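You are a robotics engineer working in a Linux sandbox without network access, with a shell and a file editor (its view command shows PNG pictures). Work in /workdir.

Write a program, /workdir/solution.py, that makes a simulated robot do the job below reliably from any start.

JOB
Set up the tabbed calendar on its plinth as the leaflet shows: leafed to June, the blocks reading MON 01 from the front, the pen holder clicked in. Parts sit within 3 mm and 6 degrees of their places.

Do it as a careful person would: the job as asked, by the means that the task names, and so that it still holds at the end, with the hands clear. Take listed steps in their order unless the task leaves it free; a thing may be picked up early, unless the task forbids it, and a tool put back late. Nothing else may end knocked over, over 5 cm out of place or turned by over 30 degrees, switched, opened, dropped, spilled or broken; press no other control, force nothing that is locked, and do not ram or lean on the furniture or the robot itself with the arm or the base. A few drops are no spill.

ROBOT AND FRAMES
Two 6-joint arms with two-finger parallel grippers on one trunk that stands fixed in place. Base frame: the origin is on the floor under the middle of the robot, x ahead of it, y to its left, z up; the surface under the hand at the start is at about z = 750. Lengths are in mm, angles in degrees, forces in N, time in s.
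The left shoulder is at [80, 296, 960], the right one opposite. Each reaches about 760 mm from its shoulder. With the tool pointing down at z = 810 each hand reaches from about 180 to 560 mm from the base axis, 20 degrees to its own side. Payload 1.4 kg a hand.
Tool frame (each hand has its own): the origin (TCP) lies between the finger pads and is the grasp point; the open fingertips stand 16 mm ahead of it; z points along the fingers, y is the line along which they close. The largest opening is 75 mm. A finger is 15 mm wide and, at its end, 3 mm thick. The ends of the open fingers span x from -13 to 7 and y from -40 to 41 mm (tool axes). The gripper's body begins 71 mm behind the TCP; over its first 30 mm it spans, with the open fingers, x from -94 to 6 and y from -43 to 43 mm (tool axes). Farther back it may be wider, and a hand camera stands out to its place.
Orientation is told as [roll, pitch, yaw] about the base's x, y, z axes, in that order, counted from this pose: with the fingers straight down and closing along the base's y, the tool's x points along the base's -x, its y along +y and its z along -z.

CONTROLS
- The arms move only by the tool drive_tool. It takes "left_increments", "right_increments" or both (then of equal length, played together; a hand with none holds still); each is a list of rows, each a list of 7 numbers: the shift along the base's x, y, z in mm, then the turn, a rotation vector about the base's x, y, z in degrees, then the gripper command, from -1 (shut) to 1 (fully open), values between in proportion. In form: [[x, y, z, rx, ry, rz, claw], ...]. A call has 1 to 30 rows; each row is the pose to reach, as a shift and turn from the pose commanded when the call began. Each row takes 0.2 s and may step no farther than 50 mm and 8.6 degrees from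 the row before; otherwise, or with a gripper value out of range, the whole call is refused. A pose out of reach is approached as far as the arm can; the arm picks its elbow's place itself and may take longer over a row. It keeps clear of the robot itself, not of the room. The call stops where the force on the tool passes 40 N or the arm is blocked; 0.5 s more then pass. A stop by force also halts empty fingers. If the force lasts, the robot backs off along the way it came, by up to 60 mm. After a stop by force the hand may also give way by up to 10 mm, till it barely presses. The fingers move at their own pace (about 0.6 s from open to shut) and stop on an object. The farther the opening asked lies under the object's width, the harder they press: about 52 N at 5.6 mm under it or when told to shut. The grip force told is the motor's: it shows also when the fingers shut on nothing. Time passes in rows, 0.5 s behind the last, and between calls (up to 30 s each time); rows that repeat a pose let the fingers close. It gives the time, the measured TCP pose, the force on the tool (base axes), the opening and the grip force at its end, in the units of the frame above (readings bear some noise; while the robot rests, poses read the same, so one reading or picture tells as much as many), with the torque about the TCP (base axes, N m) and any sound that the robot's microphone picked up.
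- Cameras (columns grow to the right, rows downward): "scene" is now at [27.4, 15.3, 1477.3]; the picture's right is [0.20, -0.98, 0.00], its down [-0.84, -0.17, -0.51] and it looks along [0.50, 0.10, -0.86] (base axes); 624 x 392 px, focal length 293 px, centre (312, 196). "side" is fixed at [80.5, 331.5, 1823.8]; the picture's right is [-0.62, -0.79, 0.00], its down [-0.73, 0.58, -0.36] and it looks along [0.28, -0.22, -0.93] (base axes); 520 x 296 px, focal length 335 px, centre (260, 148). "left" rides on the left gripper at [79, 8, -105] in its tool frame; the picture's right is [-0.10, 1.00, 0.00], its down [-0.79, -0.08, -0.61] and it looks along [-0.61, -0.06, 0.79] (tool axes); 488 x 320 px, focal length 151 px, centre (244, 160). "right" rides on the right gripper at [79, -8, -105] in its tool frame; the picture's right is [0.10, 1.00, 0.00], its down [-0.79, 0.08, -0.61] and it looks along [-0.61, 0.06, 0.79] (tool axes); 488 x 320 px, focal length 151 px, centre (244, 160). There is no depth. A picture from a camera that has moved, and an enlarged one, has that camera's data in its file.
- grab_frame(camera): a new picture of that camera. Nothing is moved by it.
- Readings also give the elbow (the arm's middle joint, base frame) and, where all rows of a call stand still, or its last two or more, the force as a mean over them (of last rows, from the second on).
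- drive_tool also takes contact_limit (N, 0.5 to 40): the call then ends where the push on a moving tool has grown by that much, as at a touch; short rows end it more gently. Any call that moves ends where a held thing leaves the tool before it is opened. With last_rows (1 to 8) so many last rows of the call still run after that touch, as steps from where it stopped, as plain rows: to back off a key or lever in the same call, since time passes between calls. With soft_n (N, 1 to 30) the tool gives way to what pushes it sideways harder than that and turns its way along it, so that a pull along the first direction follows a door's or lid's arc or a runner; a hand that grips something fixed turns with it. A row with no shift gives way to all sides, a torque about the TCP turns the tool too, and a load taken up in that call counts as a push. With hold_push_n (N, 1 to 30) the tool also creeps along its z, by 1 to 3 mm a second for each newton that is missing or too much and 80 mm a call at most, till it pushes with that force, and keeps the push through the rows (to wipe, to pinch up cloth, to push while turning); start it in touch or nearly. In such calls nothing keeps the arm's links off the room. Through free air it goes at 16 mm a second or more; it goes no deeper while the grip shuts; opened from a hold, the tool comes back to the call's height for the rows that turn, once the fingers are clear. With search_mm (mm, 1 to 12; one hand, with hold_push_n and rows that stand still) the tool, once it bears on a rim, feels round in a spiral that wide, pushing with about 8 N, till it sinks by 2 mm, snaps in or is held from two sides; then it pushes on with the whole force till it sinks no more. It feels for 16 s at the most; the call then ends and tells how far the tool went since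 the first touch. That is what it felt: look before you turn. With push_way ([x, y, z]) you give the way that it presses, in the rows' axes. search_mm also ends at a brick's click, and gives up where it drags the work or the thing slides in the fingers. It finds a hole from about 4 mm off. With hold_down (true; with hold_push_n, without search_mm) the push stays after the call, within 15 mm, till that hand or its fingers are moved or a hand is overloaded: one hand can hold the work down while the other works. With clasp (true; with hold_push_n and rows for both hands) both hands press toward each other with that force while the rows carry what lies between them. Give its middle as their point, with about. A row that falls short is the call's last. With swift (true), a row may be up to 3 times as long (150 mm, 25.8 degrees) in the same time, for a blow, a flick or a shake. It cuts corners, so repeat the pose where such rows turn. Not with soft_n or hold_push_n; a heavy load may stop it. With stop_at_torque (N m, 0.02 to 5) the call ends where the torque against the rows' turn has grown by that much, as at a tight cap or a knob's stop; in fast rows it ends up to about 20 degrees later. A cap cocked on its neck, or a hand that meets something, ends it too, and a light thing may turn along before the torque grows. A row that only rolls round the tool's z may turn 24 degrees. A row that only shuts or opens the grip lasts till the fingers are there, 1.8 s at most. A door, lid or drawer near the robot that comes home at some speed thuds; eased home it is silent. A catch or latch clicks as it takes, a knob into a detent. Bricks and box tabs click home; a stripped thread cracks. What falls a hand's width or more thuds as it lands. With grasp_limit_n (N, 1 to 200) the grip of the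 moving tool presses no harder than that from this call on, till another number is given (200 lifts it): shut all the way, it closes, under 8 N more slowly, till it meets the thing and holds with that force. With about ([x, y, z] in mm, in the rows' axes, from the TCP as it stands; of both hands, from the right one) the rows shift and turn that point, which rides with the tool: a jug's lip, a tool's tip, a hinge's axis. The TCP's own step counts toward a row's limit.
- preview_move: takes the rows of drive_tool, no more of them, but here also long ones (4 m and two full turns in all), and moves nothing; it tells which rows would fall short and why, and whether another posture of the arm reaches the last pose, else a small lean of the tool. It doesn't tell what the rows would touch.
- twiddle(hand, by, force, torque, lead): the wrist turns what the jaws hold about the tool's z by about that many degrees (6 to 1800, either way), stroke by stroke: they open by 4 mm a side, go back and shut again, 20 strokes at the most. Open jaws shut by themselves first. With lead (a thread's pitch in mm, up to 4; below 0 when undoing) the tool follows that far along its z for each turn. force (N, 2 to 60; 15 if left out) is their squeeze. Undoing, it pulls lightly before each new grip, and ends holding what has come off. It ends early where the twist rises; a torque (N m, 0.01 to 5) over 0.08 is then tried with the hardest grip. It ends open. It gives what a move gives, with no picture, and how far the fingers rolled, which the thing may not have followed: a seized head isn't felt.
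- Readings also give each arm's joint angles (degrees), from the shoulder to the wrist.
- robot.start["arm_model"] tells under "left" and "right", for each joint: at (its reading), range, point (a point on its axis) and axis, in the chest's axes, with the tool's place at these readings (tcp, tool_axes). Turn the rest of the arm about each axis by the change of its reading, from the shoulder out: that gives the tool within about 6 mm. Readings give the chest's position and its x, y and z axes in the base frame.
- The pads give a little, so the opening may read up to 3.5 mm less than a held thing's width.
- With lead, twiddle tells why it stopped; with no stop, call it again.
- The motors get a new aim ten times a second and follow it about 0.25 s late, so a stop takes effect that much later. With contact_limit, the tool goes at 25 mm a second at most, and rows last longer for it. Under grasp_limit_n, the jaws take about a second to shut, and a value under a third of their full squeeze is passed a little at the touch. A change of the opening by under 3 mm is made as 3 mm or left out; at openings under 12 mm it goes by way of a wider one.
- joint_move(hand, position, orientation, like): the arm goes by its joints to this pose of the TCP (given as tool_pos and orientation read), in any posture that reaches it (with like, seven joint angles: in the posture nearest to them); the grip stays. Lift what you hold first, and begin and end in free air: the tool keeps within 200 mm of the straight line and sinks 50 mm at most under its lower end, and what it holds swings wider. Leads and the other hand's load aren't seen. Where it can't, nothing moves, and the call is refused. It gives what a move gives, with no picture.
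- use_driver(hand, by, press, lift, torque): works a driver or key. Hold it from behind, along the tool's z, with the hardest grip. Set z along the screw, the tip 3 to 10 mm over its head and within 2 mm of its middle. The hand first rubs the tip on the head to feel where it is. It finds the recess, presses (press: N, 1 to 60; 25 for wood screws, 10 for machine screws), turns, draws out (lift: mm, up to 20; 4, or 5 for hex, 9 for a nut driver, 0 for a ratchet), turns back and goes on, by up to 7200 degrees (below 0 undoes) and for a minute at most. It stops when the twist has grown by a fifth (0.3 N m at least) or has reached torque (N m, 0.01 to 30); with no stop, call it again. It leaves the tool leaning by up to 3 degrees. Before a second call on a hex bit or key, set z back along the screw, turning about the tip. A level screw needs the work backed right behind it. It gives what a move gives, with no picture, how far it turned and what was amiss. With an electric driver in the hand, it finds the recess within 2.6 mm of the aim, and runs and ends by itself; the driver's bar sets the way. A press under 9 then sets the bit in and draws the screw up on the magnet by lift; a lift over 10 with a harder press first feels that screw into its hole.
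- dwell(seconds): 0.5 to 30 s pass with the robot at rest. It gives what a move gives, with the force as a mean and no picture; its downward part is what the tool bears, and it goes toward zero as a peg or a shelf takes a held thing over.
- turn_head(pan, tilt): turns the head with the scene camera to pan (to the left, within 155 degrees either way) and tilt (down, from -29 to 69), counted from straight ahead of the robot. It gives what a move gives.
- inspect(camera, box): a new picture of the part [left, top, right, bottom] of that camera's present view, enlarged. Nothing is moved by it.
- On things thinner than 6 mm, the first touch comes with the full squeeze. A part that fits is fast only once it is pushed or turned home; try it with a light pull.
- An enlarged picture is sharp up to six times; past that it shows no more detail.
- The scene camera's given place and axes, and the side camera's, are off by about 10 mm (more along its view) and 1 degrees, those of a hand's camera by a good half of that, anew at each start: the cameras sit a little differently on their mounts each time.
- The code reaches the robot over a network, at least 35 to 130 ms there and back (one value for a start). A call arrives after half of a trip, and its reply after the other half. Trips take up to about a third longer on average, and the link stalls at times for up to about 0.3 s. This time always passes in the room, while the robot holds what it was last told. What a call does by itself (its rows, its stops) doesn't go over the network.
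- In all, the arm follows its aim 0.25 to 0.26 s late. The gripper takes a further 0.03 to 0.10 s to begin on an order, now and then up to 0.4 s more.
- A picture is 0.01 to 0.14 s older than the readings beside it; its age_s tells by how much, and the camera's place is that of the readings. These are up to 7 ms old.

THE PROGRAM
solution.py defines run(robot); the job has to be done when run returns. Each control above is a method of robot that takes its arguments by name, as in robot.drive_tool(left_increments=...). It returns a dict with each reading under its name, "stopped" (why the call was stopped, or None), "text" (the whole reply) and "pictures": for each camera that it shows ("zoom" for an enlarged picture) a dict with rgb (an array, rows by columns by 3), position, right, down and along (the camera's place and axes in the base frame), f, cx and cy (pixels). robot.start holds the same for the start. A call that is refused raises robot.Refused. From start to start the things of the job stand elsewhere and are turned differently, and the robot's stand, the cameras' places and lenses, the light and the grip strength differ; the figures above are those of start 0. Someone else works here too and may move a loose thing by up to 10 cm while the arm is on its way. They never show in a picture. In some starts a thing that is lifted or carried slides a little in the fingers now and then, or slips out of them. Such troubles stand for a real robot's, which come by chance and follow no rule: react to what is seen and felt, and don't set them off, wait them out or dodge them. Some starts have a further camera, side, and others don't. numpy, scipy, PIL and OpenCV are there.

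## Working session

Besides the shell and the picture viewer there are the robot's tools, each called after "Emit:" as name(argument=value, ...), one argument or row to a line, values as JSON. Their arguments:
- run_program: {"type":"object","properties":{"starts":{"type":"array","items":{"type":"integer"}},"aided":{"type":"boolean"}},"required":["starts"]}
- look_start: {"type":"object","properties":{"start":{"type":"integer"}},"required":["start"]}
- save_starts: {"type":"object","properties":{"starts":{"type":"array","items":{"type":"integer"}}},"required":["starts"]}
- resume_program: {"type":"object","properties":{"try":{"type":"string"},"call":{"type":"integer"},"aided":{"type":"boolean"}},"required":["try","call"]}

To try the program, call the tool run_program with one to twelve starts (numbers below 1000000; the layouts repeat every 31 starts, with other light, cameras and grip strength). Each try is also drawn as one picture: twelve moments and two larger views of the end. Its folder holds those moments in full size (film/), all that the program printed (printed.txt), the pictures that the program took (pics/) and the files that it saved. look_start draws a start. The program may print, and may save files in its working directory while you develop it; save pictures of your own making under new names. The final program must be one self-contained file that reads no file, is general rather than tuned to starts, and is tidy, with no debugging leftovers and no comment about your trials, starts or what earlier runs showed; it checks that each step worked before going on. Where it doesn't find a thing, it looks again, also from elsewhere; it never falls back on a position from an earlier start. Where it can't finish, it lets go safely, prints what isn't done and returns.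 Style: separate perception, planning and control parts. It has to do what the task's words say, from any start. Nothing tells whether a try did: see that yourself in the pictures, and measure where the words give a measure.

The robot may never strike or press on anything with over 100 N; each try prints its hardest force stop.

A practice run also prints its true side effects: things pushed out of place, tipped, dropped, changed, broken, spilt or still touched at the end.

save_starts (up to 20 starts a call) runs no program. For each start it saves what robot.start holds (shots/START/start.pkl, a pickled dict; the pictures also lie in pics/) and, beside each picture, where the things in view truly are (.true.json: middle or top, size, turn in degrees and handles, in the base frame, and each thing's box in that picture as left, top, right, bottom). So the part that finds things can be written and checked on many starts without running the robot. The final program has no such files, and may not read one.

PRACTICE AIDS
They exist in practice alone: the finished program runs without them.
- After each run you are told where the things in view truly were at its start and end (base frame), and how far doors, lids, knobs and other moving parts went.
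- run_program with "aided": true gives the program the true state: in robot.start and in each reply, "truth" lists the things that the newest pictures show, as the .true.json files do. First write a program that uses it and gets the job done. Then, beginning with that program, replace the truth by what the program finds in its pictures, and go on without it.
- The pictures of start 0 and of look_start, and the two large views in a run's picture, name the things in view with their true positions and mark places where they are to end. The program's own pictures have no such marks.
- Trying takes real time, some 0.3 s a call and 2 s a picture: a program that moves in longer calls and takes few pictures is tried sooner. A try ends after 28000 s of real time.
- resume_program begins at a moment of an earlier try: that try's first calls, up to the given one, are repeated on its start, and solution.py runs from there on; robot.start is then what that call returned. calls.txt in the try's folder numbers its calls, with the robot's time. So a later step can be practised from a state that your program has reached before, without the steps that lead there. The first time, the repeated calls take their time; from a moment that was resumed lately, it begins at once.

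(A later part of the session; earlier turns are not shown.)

Emit:
run_program(
  starts=[20,21,22,23,24,25,26,27,28,29],
)

```text
start 20: the program ran to its end; ended at 506 s after 403 calls; force stops 0; side effects: none; picture: runs/074_start20/film.png
truly, at the start (base frame, mm): calendar plinth middle [512.0, -29.0, 764.0], turned -91.0 degrees; date cube middle [422.0, -396.0, 770.0], turned -84.0 degrees; tabbed calendar middle [482.0, 309.0, 794.0], turned -91.0 degrees; weekday block middle [426.0, -287.0, 770.0], turned -159.0 degrees; date cube middle [329.0, -47.0, 770.0], turned 25.0 degrees; desk pen middle [580.0, -322.0, 827.0], turned -90.0 degrees; pen holder middle [581.0, -264.0, 807.0], turned -91.0 degrees; desk pad middle [484.0, 9.0, 752.0], turned -91.0 degrees; back board middle [471.0, 309.0, 792.0], turned to -0.0 degrees (shut 0.0, open 28.0); tabbed january leaf middle [491.0, 307.0, 798.0], turned to -0.0 degrees (shut 0.0, open 329.0); tabbed march leaf middle [491.0, 307.0, 798.0], turned to -0.0 degrees (shut 0.0, open 329.0); tabbed may leaf middle [492.0, 307.0, 797.0], turned to -0.0 degrees (shut 0.0, open 329.0); tabbed july leaf middle [492.0, 307.0, 797.0], turned to -0.0 degrees (shut 0.0, open 329.0); tabbed september leaf middle [492.0, 307.0, 796.0], turned to -0.0 degrees (shut 0.0, open 329.0); tabbed november leaf middle [493.0, 307.0, 796.0], turned to -0.0 degrees (shut 0.0, open 329.0); tabbed february leaf middle [491.0, 311.0, 798.0], turned to -0.0 degrees (shut 0.0, open 329.0)
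truly, at the end (base frame, mm): calendar plinth middle [511.0, -29.0, 764.0], turned -91.0 degrees; date cube middle [448.0, -6.0, 782.0], turned -91.0 degrees; tabbed calendar middle [523.0, -10.0, 855.0], turned -91.0 degrees; weekday block middle [449.0, 52.0, 782.0], turned -91.0 degrees; date cube middle [448.0, -46.0, 782.0], turned -91.0 degrees; desk pen middle [454.0, -163.0, 846.0], turned -105.0 degrees; pen holder middle [456.0, -163.0, 791.0], turned -75.0 degrees; memo block middle [509.0, 308.0, 773.0], turned -92.0 degrees; pen middle [490.0, -660.0, 755.0], turned -10.0 degrees; pen middle [450.0, -705.0, 755.0], turned 5.0 degrees; highlighter middle [470.0, -755.0, 759.0], turned -4.0 degrees; drilled block middle [578.0, -293.0, 772.0], turned -90.0 degrees
truly, parts that move: back board turns from 0 (shut) to 28 (open) degrees: -0 at the start, -0 to 27.6 on the way, 27.6 at the end; tabbed january leaf turns from 0 (shut) to 329 (open) degrees: -0 at the start, -0 to 330.3 on the way, 329.6 at the end; tabbed march leaf turns from 0 (shut) to 329 (open) degrees: -0 at the start, -0 to 330.2 on the way, 329.6 at the end; tabbed may leaf turns from 0 (shut) to 329 (open) degrees: -0 at the start, -0 to 329.7 on the way, 329.6 at the end; tabbed july leaf turns from 0 (shut) to 329 (open) degrees: -0 at the start, -0 to -0 on the way, -0 at the end; tabbed september leaf turns from 0 (shut) to 329 (open) degrees: -0 at the start, -0 to -0 on the way, -0 at the end; tabbed november leaf turns from 0 (shut) to 329 (open) degrees: -0 at the start, -0 to -0 on the way, -0 at the end; tabbed february leaf turns from 0 (shut) to 329 (open) degrees: -0 at the start, -0 to 330.3 on the way, 329.6 at the end
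The calendar is set up.

start 21: the program ran to its end; ended at 635 s after 505 calls; force stops 0; side effects: none; picture: runs/074_start21/film.png
truly, at the start (base frame, mm): calendar plinth middle [460.0, 74.0, 764.0], turned -89.0 degrees; date cube middle [530.0, -330.0, 768.0], turned 34.0 degrees; tabbed calendar middle [424.0, 411.0, 794.0], turned -89.0 degrees; weekday block middle [364.0, -199.0, 770.0], turned -81.0 degrees; date cube middle [458.0, -189.0, 770.0], turned -9.0 degrees; desk pen middle [534.0, -218.0, 827.0], turned -89.0 degrees; pen holder middle [534.0, -160.0, 807.0], turned -89.0 degrees; pen middle [440.0, -560.0, 755.0], turned -10.0 degrees; pen middle [400.0, -605.0, 755.0], turned 5.0 degrees; desk pad middle [432.0, 111.0, 752.0], turned -89.0 degrees; highlighter middle [420.0, -655.0, 759.0], turned -4.0 degrees; back board middle [413.0, 411.0, 792.0], turned to -0.0 degrees (shut 0.0, open 28.0); tabbed january leaf middle [433.0, 409.0, 798.0], turned to -0.0 degrees (shut 0.0, open 329.0); tabbed march leaf middle [434.0, 409.0, 798.0], turned to -0.0 degrees (shut 0.0, open 329.0); tabbed may leaf middle [434.0, 409.0, 797.0], turned to -0.0 degrees (shut 0.0, open 329.0); tabbed july leaf middle [434.0, 409.0, 797.0], turned to -0.0 degrees (shut 0.0, open 329.0)
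truly, at the end (base frame, mm): calendar plinth middle [459.0, 74.0, 764.0], turned -89.0 degrees; date cube middle [397.0, 96.0, 782.0], turned -89.0 degrees; tabbed calendar middle [470.0, 92.0, 855.0], turned -90.0 degrees; weekday block middle [396.0, 153.0, 782.0], turned -89.0 degrees; date cube middle [397.0, 55.0, 782.0], turned -89.0 degrees; desk pen middle [407.0, -63.0, 846.0], turned -88.0 degrees; pen holder middle [408.0, -61.0, 791.0], turned -54.0 degrees; memo block middle [453.0, 411.0, 773.0], turned -90.0 degrees; pen middle [400.0, -605.0, 755.0], turned 5.0 degrees; pen middle [440.0, -560.0, 755.0], turned -10.0 degrees; highlighter middle [420.0, -655.0, 759.0], turned -4.0 degrees; pad of post slips middle [370.0, -800.0, 754.0], turned -86.0 degrees
truly, parts that move: back board turns from 0 (shut) to 28 (open) degrees: -0 at the start, -0 to 28 on the way, 28 at the end; tabbed january leaf turns from 0 (shut) to 329 (open) degrees: -0 at the start, -0 to 329.3 on the way, 329.2 at the end; tabbed march leaf turns from 0 (shut) to 329 (open) degrees: -0 at the start, -0 to 329.2 on the way, 329.2 at the end; tabbed may leaf turns from 0 (shut) to 329 (open) degrees: -0 at the start, -0 to 329.2 on the way, 329.2 at the end; tabbed july leaf turns from 0 (shut) to 329 (open) degrees: -0 at the start, -0 to -0 on the way, -0 at the end; tabbed february leaf turns from 0 (shut) to 329 (open) degrees: -0 at the start, -0 to 329.3 on the way, 329.2 at the end; tabbed april leaf turns from 0 (shut) to 329 (open) degrees: -0 at the start, -0 to 329.2 on the way, 329.2 at the end; tabbed june leaf turns from 0 (shut) to 329 (open) degrees: -0 at the start, -0 to -0 on the way, -0 at the end
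Trouble: the pen holder did not sink into its hole.
Trouble: the desk pen missed its holder.
The calendar is set up.

start 22: the program ran to its end; ended at 512 s after 415 calls; force stops 0; side effects: none; picture: runs/074_start22/film.png
truly, at the start (base frame, mm): calendar plinth middle [463.0, -28.0, 764.0], turned -90.0 degrees; date cube middle [609.0, -371.0, 768.0], turned 162.0 degrees; tabbed calendar middle [431.0, 310.0, 794.0], turned -90.0 degrees; weekday block middle [365.0, -300.0, 770.0], turned -82.0 degrees; date cube middle [326.0, -219.0, 770.0], turned 30.0 degrees; desk pen middle [534.0, -321.0, 827.0], turned -90.0 degrees; pen holder middle [535.0, -263.0, 807.0], turned -90.0 degrees; desk pad middle [435.0, 9.0, 752.0], turned -90.0 degrees; back board middle [420.0, 310.0, 792.0], turned to -0.0 degrees (shut 0.0, open 28.0); tabbed january leaf middle [440.0, 308.0, 798.0], turned to -0.0 degrees (shut 0.0, open 329.0); tabbed march leaf middle [440.0, 308.0, 798.0], turned to -0.0 degrees (shut 0.0, open 329.0); tabbed may leaf middle [440.0, 308.0, 797.0], turned to -0.0 degrees (shut 0.0, open 329.0); tabbed july leaf middle [441.0, 308.0, 797.0], turned to -0.0 degrees (shut 0.0, open 329.0); tabbed september leaf middle [441.0, 308.0, 796.0], turned to -0.0 degrees (shut 0.0, open 329.0); tabbed november leaf middle [441.0, 308.0, 796.0], turned to -0.0 degrees (shut 0.0, open 329.0); tabbed february leaf middle [440.0, 311.0, 798.0], turned to -0.0 degrees (shut 0.0, open 329.0)
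truly, at the end (base frame, mm): calendar plinth middle [463.0, -28.0, 764.0], turned -90.0 degrees; date cube middle [400.0, -6.0, 782.0], turned -91.0 degrees; tabbed calendar middle [475.0, -11.0, 855.0], turned -91.0 degrees; weekday block middle [400.0, 52.0, 782.0], turned -90.0 degrees; date cube middle [400.0, -47.0, 782.0], turned -90.0 degrees; desk pen middle [408.0, -162.0, 846.0], turned -15.0 degrees; pen holder middle [409.0, -162.0, 791.0], turned 75.0 degrees; pen middle [440.0, -660.0, 755.0], turned -10.0 degrees; pen middle [400.0, -705.0, 755.0], turned 5.0 degrees; memo block middle [458.0, 309.0, 773.0], turned -92.0 degrees; highlighter middle [420.0, -755.0, 759.0], turned -4.0 degrees; drilled block middle [534.0, -291.0, 772.0], turned -90.0 degrees
truly, parts that move: back board turns from 0 (shut) to 28 (open) degrees: -0 at the start, -0 to 28 on the way, 28 at the end; tabbed january leaf turns from 0 (shut) to 329 (open) degrees: -0 at the start, -0 to 330 on the way, 329.2 at the end; tabbed march leaf turns from 0 (shut) to 329 (open) degrees: -0 at the start, -0 to 330 on the way, 329.2 at the end; tabbed may leaf turns from 0 (shut) to 329 (open) degrees: -0 at the start, -0 to 329.2 on the way, 329.2 at the end; tabbed july leaf turns from 0 (shut) to 329 (open) degrees: -0 at the start, -0 to -0 on the way, -0 at the end; tabbed september leaf turns from 0 (shut) to 329 (open) degrees: -0 at the start, -0 to -0 on the way, -0 at the end; tabbed november leaf turns from 0 (shut) to 329 (open) degrees: -0 at the start, -0 to -0 on the way, -0 at the end; tabbed february leaf turns from 0 (shut) to 329 (open) degrees: -0 at the start, -0 to 330 on the way, 329.2 at the end
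The calendar is set up.

start 23: the program ran to its end; ended at 505 s after 415 calls; force stops 0; side effects: none; picture: runs/074_start23/film.png
truly, at the start (base frame, mm): calendar plinth middle [458.0, 107.0, 764.0], turned -90.0 degrees; date cube middle [276.0, -146.0, 770.0], turned 170.0 degrees; tabbed calendar middle [423.0, 444.0, 794.0], turned -90.0 degrees; weekday block middle [344.0, -169.0, 770.0], turned -22.0 degrees; date cube middle [396.0, -235.0, 770.0], turned 106.0 degrees; desk pen middle [532.0, -185.0, 827.0], turned -90.0 degrees; pen holder middle [532.0, -127.0, 807.0], turned -90.0 degrees; desk pad middle [430.0, 144.0, 752.0], turned -90.0 degrees; pen middle [400.0, -555.0, 755.0], turned 5.0 degrees; pen middle [440.0, -510.0, 755.0], turned -10.0 degrees; highlighter middle [420.0, -605.0, 759.0], turned -4.0 degrees; back board middle [412.0, 444.0, 792.0], turned to -0.0 degrees (shut 0.0, open 28.0); tabbed january leaf middle [432.0, 442.0, 798.0], turned to -0.0 degrees (shut 0.0, open 329.0); tabbed march leaf middle [432.0, 442.0, 798.0], turned to -0.0 degrees (shut 0.0, open 329.0); tabbed may leaf middle [432.0, 442.0, 797.0], turned to -0.0 degrees (shut 0.0, open 329.0); tabbed july leaf middle [433.0, 442.0, 797.0], turned to -0.0 degrees (shut 0.0, open 329.0)
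truly, at the end (base frame, mm): calendar plinth middle [458.0, 107.0, 764.0], turned -90.0 degrees; date cube middle [395.0, 128.0, 782.0], turned -90.0 degrees; tabbed calendar middle [468.0, 124.0, 855.0], turned -90.0 degrees; weekday block middle [396.0, 185.0, 782.0], turned -90.0 degrees; date cube middle [396.0, 88.0, 782.0], turned -90.0 degrees; desk pen middle [406.0, -30.0, 846.0], turned -14.0 degrees; pen holder middle [406.0, -29.0, 791.0], turned -76.0 degrees; memo block middle [452.0, 444.0, 773.0], turned -90.0 degrees; pen middle [400.0, -555.0, 755.0], turned 5.0 degrees; pen middle [440.0, -510.0, 755.0], turned -10.0 degrees; highlighter middle [420.0, -605.0, 759.0], turned -4.0 degrees; pad of post slips middle [370.0, -750.0, 754.0], turned -86.0 degrees; sticky notes middle [590.0, -580.0, 755.0], turned -78.0 degrees; tabbed june leaf middle [468.0, 126.0, 865.0], turned to -0.0 degrees (shut 0.0, open 329.0); tabbed august leaf middle [468.0, 126.0, 865.0], turned to -0.0 degrees (shut 0.0, open 329.0); tabbed october leaf middle [469.0, 126.0, 865.0], turned to -0.0 degrees (shut 0.0, open 329.0)
truly, parts that move: back board turns from 0 (shut) to 28 (open) degrees: -0 at the start, -0 to 28 on the way, 28 at the end; tabbed january leaf turns from 0 (shut) to 329 (open) degrees: -0 at the start, -0 to 329.8 on the way, 329.2 at the end; tabbed march leaf turns from 0 (shut) to 329 (open) degrees: -0 at the start, -0 to 329.3 on the way, 329.2 at the end; tabbed may leaf turns from 0 (shut) to 329 (open) degrees: -0 at the start, -0 to 329.2 on the way, 329.2 at the end; tabbed july leaf turns from 0 (shut) to 329 (open) degrees: -0 at the start, -0 to -0 on the way, -0 at the end; tabbed february leaf turns from 0 (shut) to 329 (open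) degrees: -0 at the start, -0 to 329.7 on the way, 329.2 at the end; tabbed april leaf turns from 0 (shut) to 329 (open) degrees: -0 at the start, -0 to 329.2 on the way, 329.2 at the end; tabbed june leaf turns from 0 (shut) to 329 (open) degrees: -0 at the start, -0 to -0 on the way, -0 at the end
The calendar is set up.

start 24: the program ran to its end; ended at 1097 s after 771 calls; force stops 0; side effects: none; picture: runs/074_start24/film.png
truly, at the start (base frame, mm): calendar plinth middle [516.0, -88.0, 764.0], turned -90.0 degrees; date cube middle [603.0, -457.0, 770.0], turned 69.0 degrees; tabbed calendar middle [483.0, 250.0, 794.0], turned -90.0 degrees; weekday block middle [418.0, -360.0, 770.0], turned -82.0 degrees; date cube middle [486.0, -486.0, 769.0], turned 159.0 degrees; desk pen middle [587.0, -380.0, 827.0], turned -90.0 degrees; pen holder middle [588.0, -322.0, 807.0], turned -90.0 degrees; desk pad middle [488.0, -50.0, 752.0], turned -90.0 degrees; back board middle [472.0, 250.0, 792.0], turned to -0.0 degrees (shut 0.0, open 28.0); tabbed january leaf middle [492.0, 248.0, 798.0], turned to -0.0 degrees (shut 0.0, open 329.0); tabbed march leaf middle [493.0, 248.0, 798.0], turned to -0.0 degrees (shut 0.0, open 329.0); tabbed may leaf middle [493.0, 248.0, 797.0], turned to -0.0 degrees (shut 0.0, open 329.0); tabbed july leaf middle [493.0, 248.0, 797.0], turned to -0.0 degrees (shut 0.0, open 329.0); tabbed september leaf middle [494.0, 248.0, 796.0], turned to -0.0 degrees (shut 0.0, open 329.0); tabbed february leaf middle [492.0, 252.0, 798.0], turned to -0.0 degrees (shut 0.0, open 329.0); tabbed november leaf middle [494.0, 248.0, 796.0], turned to -0.0 degrees (shut 0.0, open 329.0)
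truly, at the end (base frame, mm): calendar plinth middle [516.0, -88.0, 764.0], turned -90.0 degrees; date cube middle [453.0, -65.0, 782.0], turned -90.0 degrees; tabbed calendar middle [528.0, -70.0, 855.0], turned -90.0 degrees; weekday block middle [453.0, -8.0, 782.0], turned -90.0 degrees; date cube middle [453.0, -106.0, 782.0], turned -91.0 degrees; desk pen middle [466.0, -228.0, 846.0], turned -120.0 degrees; pen holder middle [463.0, -224.0, 792.0], turned -135.0 degrees; pen middle [490.0, -710.0, 755.0], turned -10.0 degrees; pen middle [450.0, -755.0, 755.0], turned 5.0 degrees; memo block middle [511.0, 250.0, 773.0], turned -91.0 degrees; drilled block middle [586.0, -350.0, 772.0], turned -90.0 degrees
truly, parts that move: back board turns from 0 (shut) to 28 (open) degrees: -0 at the start, -0 to 28 on the way, 27.9 at the end; tabbed january leaf turns from 0 (shut) to 329 (open) degrees: -0 at the start, -0 to 329.8 on the way, 329.3 at the end; tabbed march leaf turns from 0 (shut) to 329 (open) degrees: -0 at the start, -0 to 329.4 on the way, 329.3 at the end; tabbed may leaf turns from 0 (shut) to 329 (open) degrees: -0 at the start, -0 to 329.4 on the way, 329.3 at the end; tabbed july leaf turns from 0 (shut) to 329 (open) degrees: -0 at the start, -0 to -0 on the way, -0 at the end; tabbed september leaf turns from 0 (shut) to 329 (open) degrees: -0 at the start, -0 to -0 on the way, -0 at the end; tabbed february leaf turns from 0 (shut) to 329 (open) degrees: -0 at the start, -0 to 329.8 on the way, 329.3 at the end; tabbed november leaf turns from 0 (shut) to 329 (open) degrees: -0 at the start, -0 to -0 on the way, -0 at the end
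Trouble: the calendar can't be pushed toward its place.
Trouble: the calendar can't be pushed toward its place.
Trouble: the calendar can't be pushed toward its place.
Trouble: the calendar can't be pushed toward its place.
Trouble: the calendar can't be pushed toward its place.
Trouble: the calendar can't be pushed toward its place.
Trouble: the calendar can't be pushed toward its place.
Trouble: the calendar can't be pushed toward its place.
Not done: centring the calendar.

start 25: the program ran to its end; ended at 629 s after 470 calls; force stops 0; side effects: none; picture: runs/074_start25/film.png
truly, at the start (base frame, mm): calendar plinth middle [486.0, -51.0, 764.0], turned 93.0 degrees; date cube middle [604.0, -430.0, 769.0], turned -111.0 degrees; tabbed calendar middle [433.0, 264.0, 794.0], turned -90.0 degrees; weekday block middle [370.0, -346.0, 770.0], turned -82.0 degrees; date cube middle [314.0, -306.0, 770.0], turned 158.0 degrees; desk pen middle [540.0, -366.0, 827.0], turned -90.0 degrees; pen holder middle [540.0, -308.0, 807.0], turned -90.0 degrees; back board middle [422.0, 264.0, 792.0], turned to -0.0 degrees (shut 0.0, open 28.0); tabbed january leaf middle [442.0, 262.0, 798.0], turned to -0.0 degrees (shut 0.0, open 329.0); tabbed march leaf middle [442.0, 262.0, 798.0], turned to -0.0 degrees (shut 0.0, open 329.0); tabbed may leaf middle [443.0, 262.0, 797.0], turned to -0.0 degrees (shut 0.0, open 329.0); tabbed july leaf middle [443.0, 262.0, 797.0], turned to -0.0 degrees (shut 0.0, open 329.0); tabbed september leaf middle [443.0, 262.0, 796.0], turned to -0.0 degrees (shut 0.0, open 329.0); tabbed february leaf middle [442.0, 266.0, 798.0], turned to -0.0 degrees (shut 0.0, open 329.0); tabbed november leaf middle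 [444.0, 262.0, 796.0], turned to -0.0 degrees (shut 0.0, open 329.0); tabbed april leaf middle [442.0, 266.0, 798.0], turned to -0.0 degrees (shut 0.0, open 329.0)
truly, at the end (base frame, mm): calendar plinth middle [465.0, -68.0, 764.0], turned -85.0 degrees; date cube middle [402.0, -52.0, 782.0], turned -85.0 degrees; tabbed calendar middle [475.0, -50.0, 855.0], turned -86.0 degrees; weekday block middle [395.0, 6.0, 782.0], turned -85.0 degrees; date cube middle [404.0, -93.0, 782.0], turned -85.0 degrees; desk pen middle [423.0, -205.0, 846.0], turned -99.0 degrees; pen holder middle [423.0, -207.0, 791.0], turned 95.0 degrees; memo block middle [462.0, 264.0, 773.0], turned -90.0 degrees; pen middle [440.0, -710.0, 755.0], turned -10.0 degrees; pen middle [400.0, -755.0, 755.0], turned 5.0 degrees; drilled block middle [538.0, -337.0, 772.0], turned -92.0 degrees; highlighter middle [420.0, -805.0, 759.0], turned -4.0 degrees
truly, parts that move: back board turns from 0 (shut) to 28 (open) degrees: -0 at the start, -0 to 28 on the way, 28 at the end; tabbed january leaf turns from 0 (shut) to 329 (open) degrees: -0 at the start, -0 to 329.6 on the way, 329.2 at the end; tabbed march leaf turns from 0 (shut) to 329 (open) degrees: -0 at the start, -0 to 329.4 on the way, 329.2 at the end; tabbed may leaf turns from 0 (shut) to 329 (open) degrees: -0 at the start, -0 to 329.2 on the way, 329.2 at the end; tabbed july leaf turns from 0 (shut) to 329 (open) degrees: -0 at the start, -0 to -0 on the way, -0 at the end; tabbed september leaf turns from 0 (shut) to 329 (open) degrees: -0 at the start, -0 to -0 on the way, -0 at the end; tabbed february leaf turns from 0 (shut) to 329 (open) degrees: -0 at the start, -0 to 329.6 on the way, 329.2 at the end; tabbed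 november leaf turns from 0 (shut) to 329 (open) degrees: -0 at the start, -0 to -0 on the way, -0 at the end
Trouble: the pen holder did not sink into its hole.
The calendar is set up.

start 26: the program ran to its end; ended at 635 s after 492 calls; force stops 0; side effects: none; picture: runs/074_start26/film.png
truly, at the start (base frame, mm): calendar plinth middle [415.0, -30.0, 764.0], turned -89.0 degrees; date cube middle [560.0, -293.0, 768.0], turned 9.0 degrees; tabbed calendar middle [378.0, 307.0, 794.0], turned -89.0 degrees; weekday block middle [346.0, -299.0, 770.0], turned 4.0 degrees; date cube middle [427.0, -371.0, 770.0], turned -18.0 degrees; desk pen middle [489.0, -322.0, 827.0], turned -89.0 degrees; pen holder middle [489.0, -264.0, 807.0], turned -89.0 degrees; desk pad middle [386.0, 7.0, 752.0], turned -89.0 degrees; back board middle [367.0, 307.0, 792.0], turned to -0.0 degrees (shut 0.0, open 28.0); tabbed january leaf middle [387.0, 305.0, 798.0], turned to -0.0 degrees (shut 0.0, open 329.0); tabbed march leaf middle [387.0, 305.0, 798.0], turned to -0.0 degrees (shut 0.0, open 329.0); tabbed may leaf middle [388.0, 305.0, 797.0], turned to -0.0 degrees (shut 0.0, open 329.0); tabbed july leaf middle [388.0, 305.0, 797.0], turned to -0.0 degrees (shut 0.0, open 329.0); tabbed september leaf middle [388.0, 305.0, 796.0], turned to -0.0 degrees (shut 0.0, open 329.0); tabbed november leaf middle [389.0, 305.0, 796.0], turned to -0.0 degrees (shut 0.0, open 329.0); tabbed february leaf middle [387.0, 309.0, 798.0], turned to -0.0 degrees (shut 0.0, open 329.0)
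truly, at the end (base frame, mm): calendar plinth middle [415.0, -30.0, 764.0], turned -89.0 degrees; date cube middle [352.0, -9.0, 782.0], turned -89.0 degrees; tabbed calendar middle [427.0, -12.0, 855.0], turned -90.0 degrees; weekday block middle [351.0, 49.0, 782.0], turned -90.0 degrees; date cube middle [352.0, -49.0, 782.0], turned -89.0 degrees; desk pen middle [361.0, -164.0, 846.0], turned -60.0 degrees; pen holder middle [363.0, -166.0, 791.0], turned -75.0 degrees; memo block middle [397.0, 309.0, 773.0], turned -94.0 degrees; pen middle [390.0, -660.0, 755.0], turned -10.0 degrees; pen middle [350.0, -705.0, 755.0], turned 5.0 degrees; highlighter middle [370.0, -755.0, 759.0], turned -4.0 degrees; drilled block middle [487.0, -292.0, 772.0], turned -91.0 degrees
truly, parts that move: back board turns from 0 (shut) to 28 (open) degrees: -0 at the start, -0 to 28 on the way, 28 at the end; tabbed january leaf turns from 0 (shut) to 329 (open) degrees: -0 at the start, -0 to 329.8 on the way, 329.2 at the end; tabbed march leaf turns from 0 (shut) to 329 (open) degrees: -0 at the start, -0 to 329.4 on the way, 329.2 at the end; tabbed may leaf turns from 0 (shut) to 329 (open) degrees: -0 at the start, -0 to 329.3 on the way, 329.2 at the end; tabbed july leaf turns from 0 (shut) to 329 (open) degrees: -0 at the start, -0 to 1.3 on the way, -0 at the end; tabbed september leaf turns from 0 (shut) to 329 (open) degrees: -0 at the start, -0 to -0 on the way, -0 at the end; tabbed november leaf turns from 0 (shut) to 329 (open) degrees: -0 at the start, -0 to -0 on the way, -0 at the end; tabbed february leaf turns from 0 (shut) to 329 (open) degrees: -0 at the start, -0 to 329.7 on the way, 329.2 at the end
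The calendar is set up.

start 27: the program ran to its end; ended at 489 s after 393 calls; force stops 0; side effects: none; picture: runs/074_start27/film.png
truly, at the start (base frame, mm): calendar plinth middle [507.0, 6.0, 764.0], turned -90.0 degrees; date cube middle [370.0, -40.0, 770.0], turned 107.0 degrees; tabbed calendar middle [473.0, 344.0, 794.0], turned -90.0 degrees; weekday block middle [439.0, -273.0, 770.0], turned -81.0 degrees; date cube middle [539.0, -365.0, 770.0], turned -132.0 degrees; desk pen middle [579.0, -286.0, 827.0], turned -90.0 degrees; pen holder middle [580.0, -228.0, 807.0], turned -90.0 degrees; desk pad middle [479.0, 44.0, 752.0], turned -90.0 degrees; pen middle [450.0, -655.0, 755.0], turned 5.0 degrees; pen middle [490.0, -610.0, 755.0], turned -10.0 degrees; highlighter middle [470.0, -705.0, 759.0], turned -4.0 degrees; back board middle [462.0, 344.0, 792.0], turned to -0.0 degrees (shut 0.0, open 28.0); tabbed january leaf middle [482.0, 342.0, 798.0], turned to -0.0 degrees (shut 0.0, open 329.0); tabbed march leaf middle [482.0, 342.0, 798.0], turned to -0.0 degrees (shut 0.0, open 329.0); tabbed may leaf middle [483.0, 342.0, 797.0], turned to -0.0 degrees (shut 0.0, open 329.0); tabbed july leaf middle [483.0, 342.0, 797.0], turned to -0.0 degrees (shut 0.0, open 329.0)
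truly, at the end (base frame, mm): calendar plinth middle [507.0, 6.0, 764.0], turned -90.0 degrees; date cube middle [444.0, 28.0, 782.0], turned -90.0 degrees; tabbed calendar middle [519.0, 25.0, 855.0], turned -90.0 degrees; weekday block middle [444.0, 86.0, 782.0], turned -90.0 degrees; date cube middle [444.0, -12.0, 782.0], turned -90.0 degrees; desk pen middle [451.0, -130.0, 846.0], turned -89.0 degrees; pen holder middle [454.0, -129.0, 791.0], turned -135.0 degrees; memo block middle [500.0, 343.0, 773.0], turned -91.0 degrees; pen middle [450.0, -655.0, 755.0], turned 5.0 degrees; pen middle [490.0, -610.0, 755.0], turned -10.0 degrees; highlighter middle [470.0, -705.0, 759.0], turned -4.0 degrees
truly, parts that move: back board turns from 0 (shut) to 28 (open) degrees: -0 at the start, -0 to 27.8 on the way, 27.8 at the end; tabbed january leaf turns from 0 (shut) to 329 (open) degrees: -0 at the start, -0 to 330.2 on the way, 329.4 at the end; tabbed march leaf turns from 0 (shut) to 329 (open) degrees: -0 at the start, -0 to 330 on the way, 329.4 at the end; tabbed may leaf turns from 0 (shut) to 329 (open) degrees: -0 at the start, -0 to 329.4 on the way, 329.4 at the end; tabbed july leaf turns from 0 (shut) to 329 (open) degrees: -0 at the start, -0 to -0 on the way, -0 at the end; tabbed february leaf turns from 0 (shut) to 329 (open) degrees: -0 at the start, -0 to 330.2 on the way, 329.4 at the end; tabbed april leaf turns from 0 (shut) to 329 (open) degrees: -0 at the start, -0 to 330 on the way, 329.4 at the end; tabbed june leaf turns from 0 (shut) to 329 (open) degrees: -0 at the start, -0 to -0 on the way, -0 at the end
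The calendar is set up.

start 28: the program ran to its end; ended at 553 s after 442 calls; force stops 0; side effects: none; picture: runs/074_start28/film.png
truly, at the start (base frame, mm): calendar plinth middle [512.0, -83.0, 764.0], turned -90.0 degrees; date cube middle [561.0, -461.0, 770.0], turned 81.0 degrees; tabbed calendar middle [482.0, 255.0, 794.0], turned -90.0 degrees; weekday block middle [412.0, -354.0, 770.0], turned -82.0 degrees; date cube middle [319.0, -228.0, 770.0], turned 127.0 degrees; desk pen middle [581.0, -376.0, 827.0], turned -90.0 degrees; pen holder middle [582.0, -318.0, 807.0], turned -90.0 degrees; back board middle [471.0, 255.0, 792.0], turned to -0.0 degrees (shut 0.0, open 28.0); tabbed january leaf middle [491.0, 253.0, 798.0], turned to -0.0 degrees (shut 0.0, open 329.0); tabbed march leaf middle [492.0, 253.0, 798.0], turned to -0.0 degrees (shut 0.0, open 329.0); tabbed may leaf middle [492.0, 253.0, 797.0], turned to -0.0 degrees (shut 0.0, open 329.0); tabbed july leaf middle [492.0, 253.0, 797.0], turned to -0.0 degrees (shut 0.0, open 329.0); tabbed february leaf middle [491.0, 257.0, 798.0], turned to -0.0 degrees (shut 0.0, open 329.0); tabbed september leaf middle [493.0, 253.0, 796.0], turned to -0.0 degrees (shut 0.0, open 329.0); tabbed april leaf middle [492.0, 257.0, 798.0], turned to -0.0 degrees (shut 0.0, open 329.0); tabbed november leaf middle [493.0, 253.0, 796.0], turned to -0.0 degrees (shut 0.0, open 329.0)
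truly, at the end (base frame, mm): calendar plinth middle [512.0, -83.0, 764.0], turned -91.0 degrees; date cube middle [450.0, -59.0, 782.0], turned -91.0 degrees; tabbed calendar middle [523.0, -65.0, 855.0], turned -91.0 degrees; weekday block middle [450.0, -2.0, 782.0], turned -91.0 degrees; date cube middle [450.0, -101.0, 782.0], turned -91.0 degrees; desk pen middle [456.0, -218.0, 846.0], turned -62.0 degrees; pen holder middle [457.0, -217.0, 791.0], turned -136.0 degrees; memo block middle [510.0, 255.0, 773.0], turned -92.0 degrees; pen middle [490.0, -710.0, 755.0], turned -10.0 degrees; pen middle [450.0, -755.0, 755.0], turned 5.0 degrees; drilled block middle [581.0, -345.0, 772.0], turned -91.0 degrees
truly, parts that move: back board turns from 0 (shut) to 28 (open) degrees: -0 at the start, -0 to 28 on the way, 28 at the end; tabbed january leaf turns from 0 (shut) to 329 (open) degrees: -0 at the start, -0 to 330 on the way, 329.2 at the end; tabbed march leaf turns from 0 (shut) to 329 (open) degrees: -0 at the start, -0 to 329.5 on the way, 329.2 at the end; tabbed may leaf turns from 0 (shut) to 329 (open) degrees: -0 at the start, -0 to 329.2 on the way, 329.2 at the end; tabbed july leaf turns from 0 (shut) to 329 (open) degrees: -0 at the start, -0 to -0 on the way, -0 at the end; tabbed february leaf turns from 0 (shut) to 329 (open) degrees: -0 at the start, -0 to 329.9 on the way, 329.2 at the end; tabbed september leaf turns from 0 (shut) to 329 (open) degrees: -0 at the start, -0 to -0 on the way, -0 at the end; tabbed april leaf turns from 0 (shut) to 329 (open) degrees: -0 at the start, -0 to 329.5 on the way, 329.2 at the end
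The calendar is set up.

start 29: the program ran to its end; ended at 186 s after 137 calls; force stops 0; side effects: none; picture: runs/074_start29/film.png
truly, at the start (base frame, mm): calendar plinth middle [500.0, 207.0, 764.0], turned -92.0 degrees; date cube middle [400.0, -236.0, 770.0], turned 130.0 degrees; tabbed calendar middle [480.0, 469.0, 794.0], turned -89.0 degrees; weekday block middle [431.0, -138.0, 770.0], turned -165.0 degrees; date cube middle [667.0, -214.0, 768.0], turned 174.0 degrees; desk pen middle [592.0, -160.0, 827.0], turned -89.0 degrees; pen holder middle [592.0, -102.0, 807.0], turned -89.0 degrees; pen middle [450.0, -555.0, 755.0], turned 5.0 degrees; pen middle [490.0, -510.0, 755.0], turned -10.0 degrees; desk pad middle [488.0, 169.0, 752.0], turned -89.0 degrees; highlighter middle [470.0, -605.0, 759.0], turned -4.0 degrees; back board middle [469.0, 469.0, 792.0], turned to -0.0 degrees (shut 0.0, open 28.0); tabbed january leaf middle [489.0, 467.0, 798.0], turned to -0.0 degrees (shut 0.0, open 329.0); tabbed march leaf middle [489.0, 467.0, 798.0], turned to -0.0 degrees (shut 0.0, open 329.0); pad of post slips middle [420.0, -750.0, 754.0], turned -86.0 degrees; tabbed may leaf middle [490.0, 467.0, 797.0], turned to -0.0 degrees (shut 0.0, open 329.0)
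truly, at the end (base frame, mm): calendar plinth middle [500.0, 207.0, 764.0], turned -92.0 degrees; date cube middle [400.0, -236.0, 770.0], turned 130.0 degrees; tabbed calendar middle [515.0, 224.0, 855.0], turned -92.0 degrees; weekday block middle [431.0, -138.0, 770.0], turned -165.0 degrees; date cube middle [667.0, -215.0, 768.0], turned 174.0 degrees; desk pen middle [592.0, -160.0, 827.0], turned -89.0 degrees; pen holder middle [592.0, -102.0, 807.0], turned -89.0 degrees; pen middle [450.0, -555.0, 755.0], turned 5.0 degrees; memo block middle [510.0, 469.0, 773.0], turned -89.0 degrees; pen middle [490.0, -510.0, 755.0], turned -10.0 degrees; highlighter middle [470.0, -605.0, 759.0], turned -4.0 degrees; tabbed february leaf middle [513.0, 226.0, 865.0], turned to -0.0 degrees (shut 0.0, open 329.0); tabbed april leaf middle [514.0, 226.0, 865.0], turned to -0.0 degrees (shut 0.0, open 329.0); tabbed june leaf middle [514.0, 226.0, 865.0], turned to -0.0 degrees (shut 0.0, open 329.0); tabbed august leaf middle [515.0, 226.0, 865.0], turned to -0.0 degrees (shut 0.0, open 329.0); tabbed october leaf middle [515.0, 226.0, 865.0], turned to -0.0 degrees (shut 0.0, open 329.0)
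truly, parts that move: back board turns from 0 (shut) to 28 (open) degrees: -0 at the start, -0 to 27.1 on the way, 27.1 at the end; tabbed january leaf turns from 0 (shut) to 329 (open) degrees: -0 at the start, -0 to 330.2 on the way, 330.2 at the end; tabbed march leaf turns from 0 (shut) to 329 (open) degrees: -0 at the start, -0 to -0 on the way, -0 at the end; tabbed may leaf turns from 0 (shut) to 329 (open) degrees: -0 at the start, -0 to -0 on the way, -0 at the end; tabbed february leaf turns from 0 (shut) to 329 (open) degrees: -0 at the start, -0 to -0 on the way, -0 at the end; tabbed april leaf turns from 0 (shut) to 329 (open) degrees: -0 at the start, -0 to -0 on the way, -0 at the end; tabbed june leaf turns from 0 (shut) to 329 (open) degrees: -0 at the start, -0 to -0 on the way, -0 at the end; tabbed august leaf turns from 0 (shut) to 329 (open) degrees: -0 at the start, -0 to -0 on the way, -0 at the end
Trouble: a tab is out of reach.
Trouble: a tab is out of reach.
Trouble: a tab is out of reach.
Trouble: a tab is out of reach.
Trouble: a tab is out of reach.
Trouble: a tab is out of reach.
Trouble: a tab is out of reach.
Trouble: a tab is out of reach.
Trouble: a tab is out of reach.
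Trouble: a tab is out of reach.
Not done: leafing to June; centring the calendar; seating the weekday block; seating the white cube; seating the red cube; seating the pen holder; seating the desk pen.
```

```bash
cd /workdir && cp final.py backup/final_074.py && ./rs && cat dev/lab3.py && du -sh runs/* | sort -h | tail -3; du -sh *| sort -h | tail -4
```

```text
import sys; sys.path.insert(0,'/workdir/src'); sys.path.insert(0,'/workdir/dev')
import pickle,os,time,traceback
import job as _job,cell as _cell,eyes as _eyes,vision as _vision,arms as _arms
from job import *
np.set_printoptions(precision=1,suppress=True,linewidth=200)
LOG=open('log.txt','a') if '/runs/' in os.getcwd() else sys.stdout
def log(*a,**k): print(*a,file=LOG,flush=True,**k)
def truth(link,name,k=0):
    t=[t for t in link.readings.get('truth',[]) if t['name']==name]
    return t[k] if len(t)>k else None
def tr(link,*names):
    for t in link.readings.get('truth',[]):
        if any(n in t['name'] for n in names): log('   T',t['name'],t['centre'],t.get('yaw',''),t.get('tilt',''),t.get('now',''))
def draw(view,pairs,scale=1.5):
    im=cv2.resize(view.rgb.astype(np.uint8)[:,:,::-1],None,fx=scale,fy=scale,interpolation=cv2.INTER_CUBIC)
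    for model,T in pairs:
        _,px,_,_=edge_pieces(view,model,T)
        for a,b in px: cv2.line(im,tuple(((a*scale-.5)*16).astype(int)),tuple(((b*scale-.5)*16).astype(int)),(0,255,0),1,cv2.LINE_AA,4)
    return im
_n=[0];DUMP=[0]
def snap(view,*pairs,tag='',**more):
    _n[0]+=1;cv2.imwrite(f'dbg_{_n[0]:03d}_{tag}.jpg',draw(view,pairs))
    pickle.dump(dict(rgb=view.rgb.astype(np.uint8),f=view.focal,cx=view.centre[0],cy=view.centre[1],camera=view.camera,free=view.free,**more),open(f'view_{_n[0]:03d}.pkl','wb'))
def load_view(path):
    d=pickle.load(open(path,'rb'));v=View(d,d['camera']);v.free=d['free'];return v,d
_locate=_vision.locate
def traced(view,model,guess,doubt,*a,**k):
    fit=_locate(view,model,guess,doubt,*a,**k);f=sys._getframe(1);who=f.f_code.co_name
    while who in('sight','locate_block'): f=f.f_back;who=f.f_code.co_name
    if 'name' in f.f_locals: who+='_'+str(f.f_locals['name'])
    if DUMP[0] or fit.support<0.5: snap(view,(model,fit.frame),tag=who,guess=guess,frame=fit.frame,doubt=doubt)
    else: _n[0]+=1
    log(f' [{_n[0]}]',who,round(fit.support,2),fit.count,difference(fit.frame,guess),'sp',fit.spread[:3]);return fit
if '/runs/' in os.getcwd():
    for m in list(sys.modules.values()):
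        if getattr(m,'locate',None) is _locate: m.locate=traced
    _send=Hand.send
    def send(s,aims,**o):
        r=_send(s,aims,**o)
        if s.halted: log('  HALT',s.name,s.halted,s.link.readings.get(s.halted,''),s.joints)
        return r
    Hand.send=send
def save(j,name):
    r=j.link.robot;j.link.robot=None;j.link.readings.pop('pictures',None);pickle.dump(j,open(name+'.pkl','wb'));j.link.robot=r
def load(robot,path):
    j=pickle.load(open(path,'rb'));j.link.robot=robot;j.link.readings.update(robot.start);j.survey.__dict__.setdefault('earlier',{});return j
if '/runs/' in os.getcwd():
    TRACE=open('trace.txt','a');_call=Link.call
    def call(s,control,**a):
        r=_call(s,control,**a)
        if control not in('inspect','grab_frame'):
            h='left' if 'left_increments' in a else 'right';R=s.readings;f=sys._getframe(1);names=[]
            while f and len(names)<6:
                if f.f_code.co_name not in('send','follow','run','<module>'): names.append(f.f_code.co_name)
                if f.f_code.co_name=='run': break
                f=f.f_back
            print(s.robot._n-1,R['clock'],h[0],len(a.get(h+'_increments',[])),'/'.join(names[:3][::-1]),R[h+'_tool_pos'],R[h+'_orientation'],'w',R[h+'_gripper_width'],R[h+'_grip_force'],'F',R[h+'_force'],r.get('stopped') or '',r.get('heard',''),*[f'{k}:{r[k]}' for k in r if k not in s.robot.start and k not in('stopped','text','pictures','truth','heard') and 'allow' not in k and 'mean' not in k],file=TRACE,flush=True)
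        return r
    Link.call=call
    _settle=Hand.settle
    def settle(s,goal,point=None,*a,**k):
        r=_settle(s,goal,point,*a,**k);c=offset(*(FINGERTIP if point is None else point));print('   settled',r,difference(goal@c,s.pose@c),file=TRACE,flush=True);return r
    Hand.settle=settle
if '/runs/' in os.getcwd():
    JL=open('joints.txt','a');_send2=Hand.send
    def send2(s,aims,**o):
        q0=s.joints;r=_send2(s,aims,**o);q=s.joints;a=s.chain.solve(s.aim,q)[0];b=s.chain.solve(aims[-2],q)[0] if len(aims)>1 else q0
        print(s.link.robot._n-1,int(s.name=='left'),len(aims),int(r),round(s.opening,1),*np.r_[q0,q,a,b,s.leads.ravel()].round(3),file=JL,flush=True);return r
    Hand.send=send2

TRUE={'tabbed calendar':(-17.6,11.3,82.8),'weekday block':place_of(SEATS['weekday']),'pen holder':place_of(SEATS['holder'])+[0,0,28],'desk pen':place_of(SEATS['pen'])+[0,0,67]}
def true_state(j):
    T=j.link.readings.get('truth',[]);p=[t for t in T if t['name']=='calendar plinth'];out=[]
    if not p: return ''
    P=pose(rz(p[0]['yaw']),np.array(p[0]['centre'])+[0,0,9])
    for t in T:
        if t['name'] in TRUE or t['name']=='date cube':
            c=transform(inverse(P),t['centre']);d=min((c-g for g in([TRUE[t['name']]] if t['name'] in TRUE else[place_of(SEATS[k]) for k in('white','red')])),key=length)
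            if length(d)<40: out.append(f"{t['name'].split()[-1][:4]}{d} {wrap(t['yaw']-p[0]['yaw']):.0f}/{t.get('tilt',0):.0f}")
    return ' '.join(out)
if '/runs/' in os.getcwd():
    _ach=Job.achieve;_k=[0]
    def nm(f): return f.__name__ if hasattr(f,'__name__') else f.func.__name__+'_'+f.args[0]
    def ach(j,is_done,attempt,tries):
        def w(f,check):
            def g():
                try: r=f()
                except Trouble as e:
                    log('## TROUBLE',nm(f),e,'call',j.link.robot._n-1,'t',j.link.readings['clock'],[round(a.hand.opening,1) for a in j.arms])
                    for a in j.arms:
                        if not a.parked: snap(a.camera.look(),tag='trouble_'+a.name)
                    snap(j.survey.head.look(),tag='trouble_head',truth=j.link.readings.get('truth'));raise
                k=f.args[0] if hasattr(f,'args') else 'calendar' if 'plinth'==j.layout.bases.get('calendar') else None
                m=difference(j.layout.on_plinth(k),SEATS.get(k,STANDING)) if check and k else ''
                if check and k=='calendar': m=f"{-calendar_miss(j.layout.on_plinth(k))} m{j.survey.month}"
                log('##',nm(f),r,m,'call',j.link.robot._n-1,'t',j.link.readings['clock'],true_state(j) if check else '')
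                if check: save(j,f'state_{j.link.robot._n-1}')
                return r
            return g
        return _ach(j,w(is_done,1),w(attempt,0),tries)
    Job.achieve=ach
def resume(robot,path):
    j=load(robot,path);undone=j.do();j.withdraw();print(undone);return j
def true_of(j,name):
    T=j.link.readings.get('truth',[]);p=[t for t in T if t['name']=='calendar plinth']
    key={'weekday':'weekday block','holder':'pen holder','pen':'desk pen'}.get(name,'date cube')
    if not p: return None
    P=pose(rz(p[0]['yaw']),np.array(p[0]['centre'])+[0,0,9]);c=[(transform(inverse(P),t['centre']),t) for t in T if t['name']==key]
    if not c: return None
    c,t=min(c,key=lambda e:length((e[0]-place_of(SEATS[name]))[:2]));return c,wrap(t['yaw']-p[0]['yaw']),t.get('tilt',0)
if '/runs/' in os.getcwd():
    _bring=Job.bring
    def bring(j,move,near):
        base=_bring(j,move,near);t=true_of(j,move.name)
        if t and move.base=='plinth':
            b=inverse(base)@move.arm.hand.pose@inverse(j.grip);mid={'holder':28,'pen':67}.get(move.name,0)
            log('## hover',move.name,move.arm.name,'true-believed',t[0]-transform(b,[0,0,mid]),'tilt',t[2],round(tilt_of(b)),'toolz',(inverse(base)@move.arm.hand.pose)[:3,2],'grip',difference(j.grip,move.grip),'call',j.link.robot._n-1)
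            j.base_seen=base;save(j,f'hover_{j.link.robot._n-1}')
        return base
    Job.bring=bring
    _press=Hand.press
    def press(s,goal,force,rows=1):
        r=_press(s,goal,force,rows);j=sys._getframe(1).f_locals.get('self');t=isinstance(j,Job) and true_of(j,j.move.name)
        if t: print('   pressed',np.array(force),'off goal',difference(s.pose,goal),'true',t[0]-place_of(SEATS[j.move.name]),t[1:],file=TRACE,flush=True)
        return r
    Hand.press=press
if '/runs/' in os.getcwd():
    _touch=Job.touch_plinth
    def touch_plinth(j,move,near):
        base=_touch(j,move,near);t=true_of(j,move.name)
        if t: log('## touched true-believed',t[0]-transform(inverse(base)@move.arm.hand.pose@inverse(j.grip),[0,0,28]),'shift',place_of(base)-place_of(j.base_seen),'call',j.link.robot._n-1)
        return base
    Job.touch_plinth=touch_plinth
748M	runs/070_start45
916M	runs/067_start41
922M	runs/067_start43
1.2M	start0
1.9M	backup
62M	shots
14G	runs
```

Emit:
run_program(
  starts=[29,24],
  aided=true,
)

```text
start 29: the program ran to its end; ended at 222 s after 181 calls; force stops 0; side effects: none; picture: runs/075_start29/film.png
truly, at the start (base frame, mm): calendar plinth middle [500.0, 207.0, 764.0], turned -92.0 degrees; date cube middle [400.0, -236.0, 770.0], turned 130.0 degrees; tabbed calendar middle [480.0, 469.0, 794.0], turned -89.0 degrees; weekday block middle [431.0, -138.0, 770.0], turned -165.0 degrees; date cube middle [667.0, -214.0, 768.0], turned 174.0 degrees; desk pen middle [592.0, -160.0, 827.0], turned -89.0 degrees; pen holder middle [592.0, -102.0, 807.0], turned -89.0 degrees; pen middle [450.0, -555.0, 755.0], turned 5.0 degrees; pen middle [490.0, -510.0, 755.0], turned -10.0 degrees; desk pad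 middle [488.0, 169.0, 752.0], turned -89.0 degrees; highlighter middle [470.0, -605.0, 759.0], turned -4.0 degrees; back board middle [469.0, 469.0, 792.0], turned to -0.0 degrees (shut 0.0, open 28.0); tabbed january leaf middle [489.0, 467.0, 798.0], turned to -0.0 degrees (shut 0.0, open 329.0); tabbed march leaf middle [489.0, 467.0, 798.0], turned to -0.0 degrees (shut 0.0, open 329.0); pad of post slips middle [420.0, -750.0, 754.0], turned -86.0 degrees; tabbed may leaf middle [490.0, 467.0, 797.0], turned to -0.0 degrees (shut 0.0, open 329.0)
truly, at the end (base frame, mm): calendar plinth middle [500.0, 207.0, 764.0], turned -92.0 degrees; date cube middle [400.0, -236.0, 770.0], turned 130.0 degrees; tabbed calendar middle [513.0, 223.0, 855.0], turned -92.0 degrees; weekday block middle [431.0, -138.0, 770.0], turned -165.0 degrees; date cube middle [667.0, -215.0, 768.0], turned 174.0 degrees; desk pen middle [592.0, -160.0, 827.0], turned -89.0 degrees; pen holder middle [592.0, -102.0, 807.0], turned -89.0 degrees; pen middle [450.0, -555.0, 755.0], turned 5.0 degrees; memo block middle [510.0, 469.0, 773.0], turned -89.0 degrees; pen middle [490.0, -510.0, 755.0], turned -10.0 degrees; highlighter middle [470.0, -605.0, 759.0], turned -4.0 degrees; tabbed february leaf middle [511.0, 225.0, 864.0], turned to -0.0 degrees (shut 0.0, open 329.0); pad of post slips middle [420.0, -750.0, 754.0], turned -86.0 degrees; tabbed april leaf middle [512.0, 225.0, 865.0], turned to -0.0 degrees (shut 0.0, open 329.0); tabbed june leaf middle [513.0, 225.0, 865.0], turned to -0.0 degrees (shut 0.0, open 329.0); tabbed august leaf middle [513.0, 225.0, 865.0], turned to -0.0 degrees (shut 0.0, open 329.0)
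truly, parts that move: back board turns from 0 (shut) to 28 (open) degrees: -0 at the start, -0 to 27.4 on the way, 27.4 at the end; tabbed january leaf turns from 0 (shut) to 329 (open) degrees: -0 at the start, -0 to 329.6 on the way, 329.6 at the end; tabbed march leaf turns from 0 (shut) to 329 (open) degrees: -0 at the start, -0 to -0 on the way, -0 at the end; tabbed may leaf turns from 0 (shut) to 329 (open) degrees: -0 at the start, -0 to -0 on the way, -0 at the end; tabbed february leaf turns from 0 (shut) to 329 (open) degrees: -0 at the start, -0 to -0 on the way, -0 at the end; tabbed april leaf turns from 0 (shut) to 329 (open) degrees: -0 at the start, -0 to -0 on the way, -0 at the end; tabbed june leaf turns from 0 (shut) to 329 (open) degrees: -0 at the start, -0 to -0 on the way, -0 at the end; tabbed august leaf turns from 0 (shut) to 329 (open) degrees: -0 at the start, -0 to -0 on the way, -0 at the end
Trouble: a tab is out of reach.
Trouble: a tab is out of reach.
Trouble: a tab is out of reach.
Trouble: a tab is out of reach.
Trouble: a tab is out of reach.
Trouble: a tab is out of reach.
Trouble: a tab is out of reach.
Trouble: a tab is out of reach.
Trouble: a tab is out of reach.
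Trouble: a tab is out of reach.
Not done: leafing to June; centring the calendar; seating the weekday block; seating the white cube; seating the red cube; seating the pen holder; seating the desk pen.

start 24: the program ran to its end; ended at 396 s after 273 calls; force stops 0; side effects: none; picture: runs/075_start24/film.png
truly, at the start (base frame, mm): calendar plinth middle [516.0, -88.0, 764.0], turned -90.0 degrees; date cube middle [603.0, -457.0, 770.0], turned 69.0 degrees; tabbed calendar middle [483.0, 250.0, 794.0], turned -90.0 degrees; weekday block middle [418.0, -360.0, 770.0], turned -82.0 degrees; date cube middle [486.0, -486.0, 769.0], turned 159.0 degrees; desk pen middle [587.0, -380.0, 827.0], turned -90.0 degrees; pen holder middle [588.0, -322.0, 807.0], turned -90.0 degrees; desk pad middle [488.0, -50.0, 752.0], turned -90.0 degrees; back board middle [472.0, 250.0, 792.0], turned to -0.0 degrees (shut 0.0, open 28.0); tabbed january leaf middle [492.0, 248.0, 798.0], turned to -0.0 degrees (shut 0.0, open 329.0); tabbed march leaf middle [493.0, 248.0, 798.0], turned to -0.0 degrees (shut 0.0, open 329.0); tabbed may leaf middle [493.0, 248.0, 797.0], turned to -0.0 degrees (shut 0.0, open 329.0); tabbed july leaf middle [493.0, 248.0, 797.0], turned to -0.0 degrees (shut 0.0, open 329.0); tabbed september leaf middle [494.0, 248.0, 796.0], turned to -0.0 degrees (shut 0.0, open 329.0); tabbed february leaf middle [492.0, 252.0, 798.0], turned to -0.0 degrees (shut 0.0, open 329.0); tabbed november leaf middle [494.0, 248.0, 796.0], turned to -0.0 degrees (shut 0.0, open 329.0)
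truly, at the end (base frame, mm): calendar plinth middle [517.0, -87.0, 764.0], turned -90.0 degrees; date cube middle [603.0, -457.0, 770.0], turned 69.0 degrees; tabbed calendar middle [561.0, -20.0, 862.0], turned -90.0 degrees; weekday block middle [418.0, -360.0, 770.0], turned -82.0 degrees; date cube middle [486.0, -486.0, 769.0], turned 159.0 degrees; desk pen middle [587.0, -380.0, 827.0], turned -90.0 degrees; pen holder middle [588.0, -322.0, 807.0], turned -90.0 degrees; pen middle [490.0, -710.0, 755.0], turned -10.0 degrees; pen middle [450.0, -755.0, 755.0], turned 5.0 degrees; memo block middle [512.0, 250.0, 773.0], turned -90.0 degrees; drilled block middle [588.0, -350.0, 772.0], turned -90.0 degrees
truly, parts that move: back board turns from 0 (shut) to 28 (open) degrees: -0 at the start, -0 to -0 on the way, -0 at the end; tabbed january leaf turns from 0 (shut) to 329 (open) degrees: -0 at the start, -0 to -0 on the way, -0 at the end; tabbed march leaf turns from 0 (shut) to 329 (open) degrees: -0 at the start, -0 to -0 on the way, -0 at the end; tabbed may leaf turns from 0 (shut) to 329 (open) degrees: -0 at the start, -0 to -0 on the way, -0 at the end; tabbed july leaf turns from 0 (shut) to 329 (open) degrees: -0 at the start, -0 to -0 on the way, -0 at the end; tabbed september leaf turns from 0 (shut) to 329 (open) degrees: -0 at the start, -0 to -0 on the way, -0 at the end; tabbed february leaf turns from 0 (shut) to 329 (open) degrees: -0 at the start, -0 to -0 on the way, -0 at the end; tabbed november leaf turns from 0 (shut) to 329 (open) degrees: -0 at the start, -0 to -0 on the way, -0 at the end
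Trouble: the calendar's back board has swung in.
Trouble: the calendar's back board has swung in.
Trouble: the calendar's back board has swung in.
Not done: standing the calendar in the grooves; leafing to June; centring the calendar; seating the weekday block; seating the white cube; seating the red cube; seating the pen holder; seating the desk pen.
```

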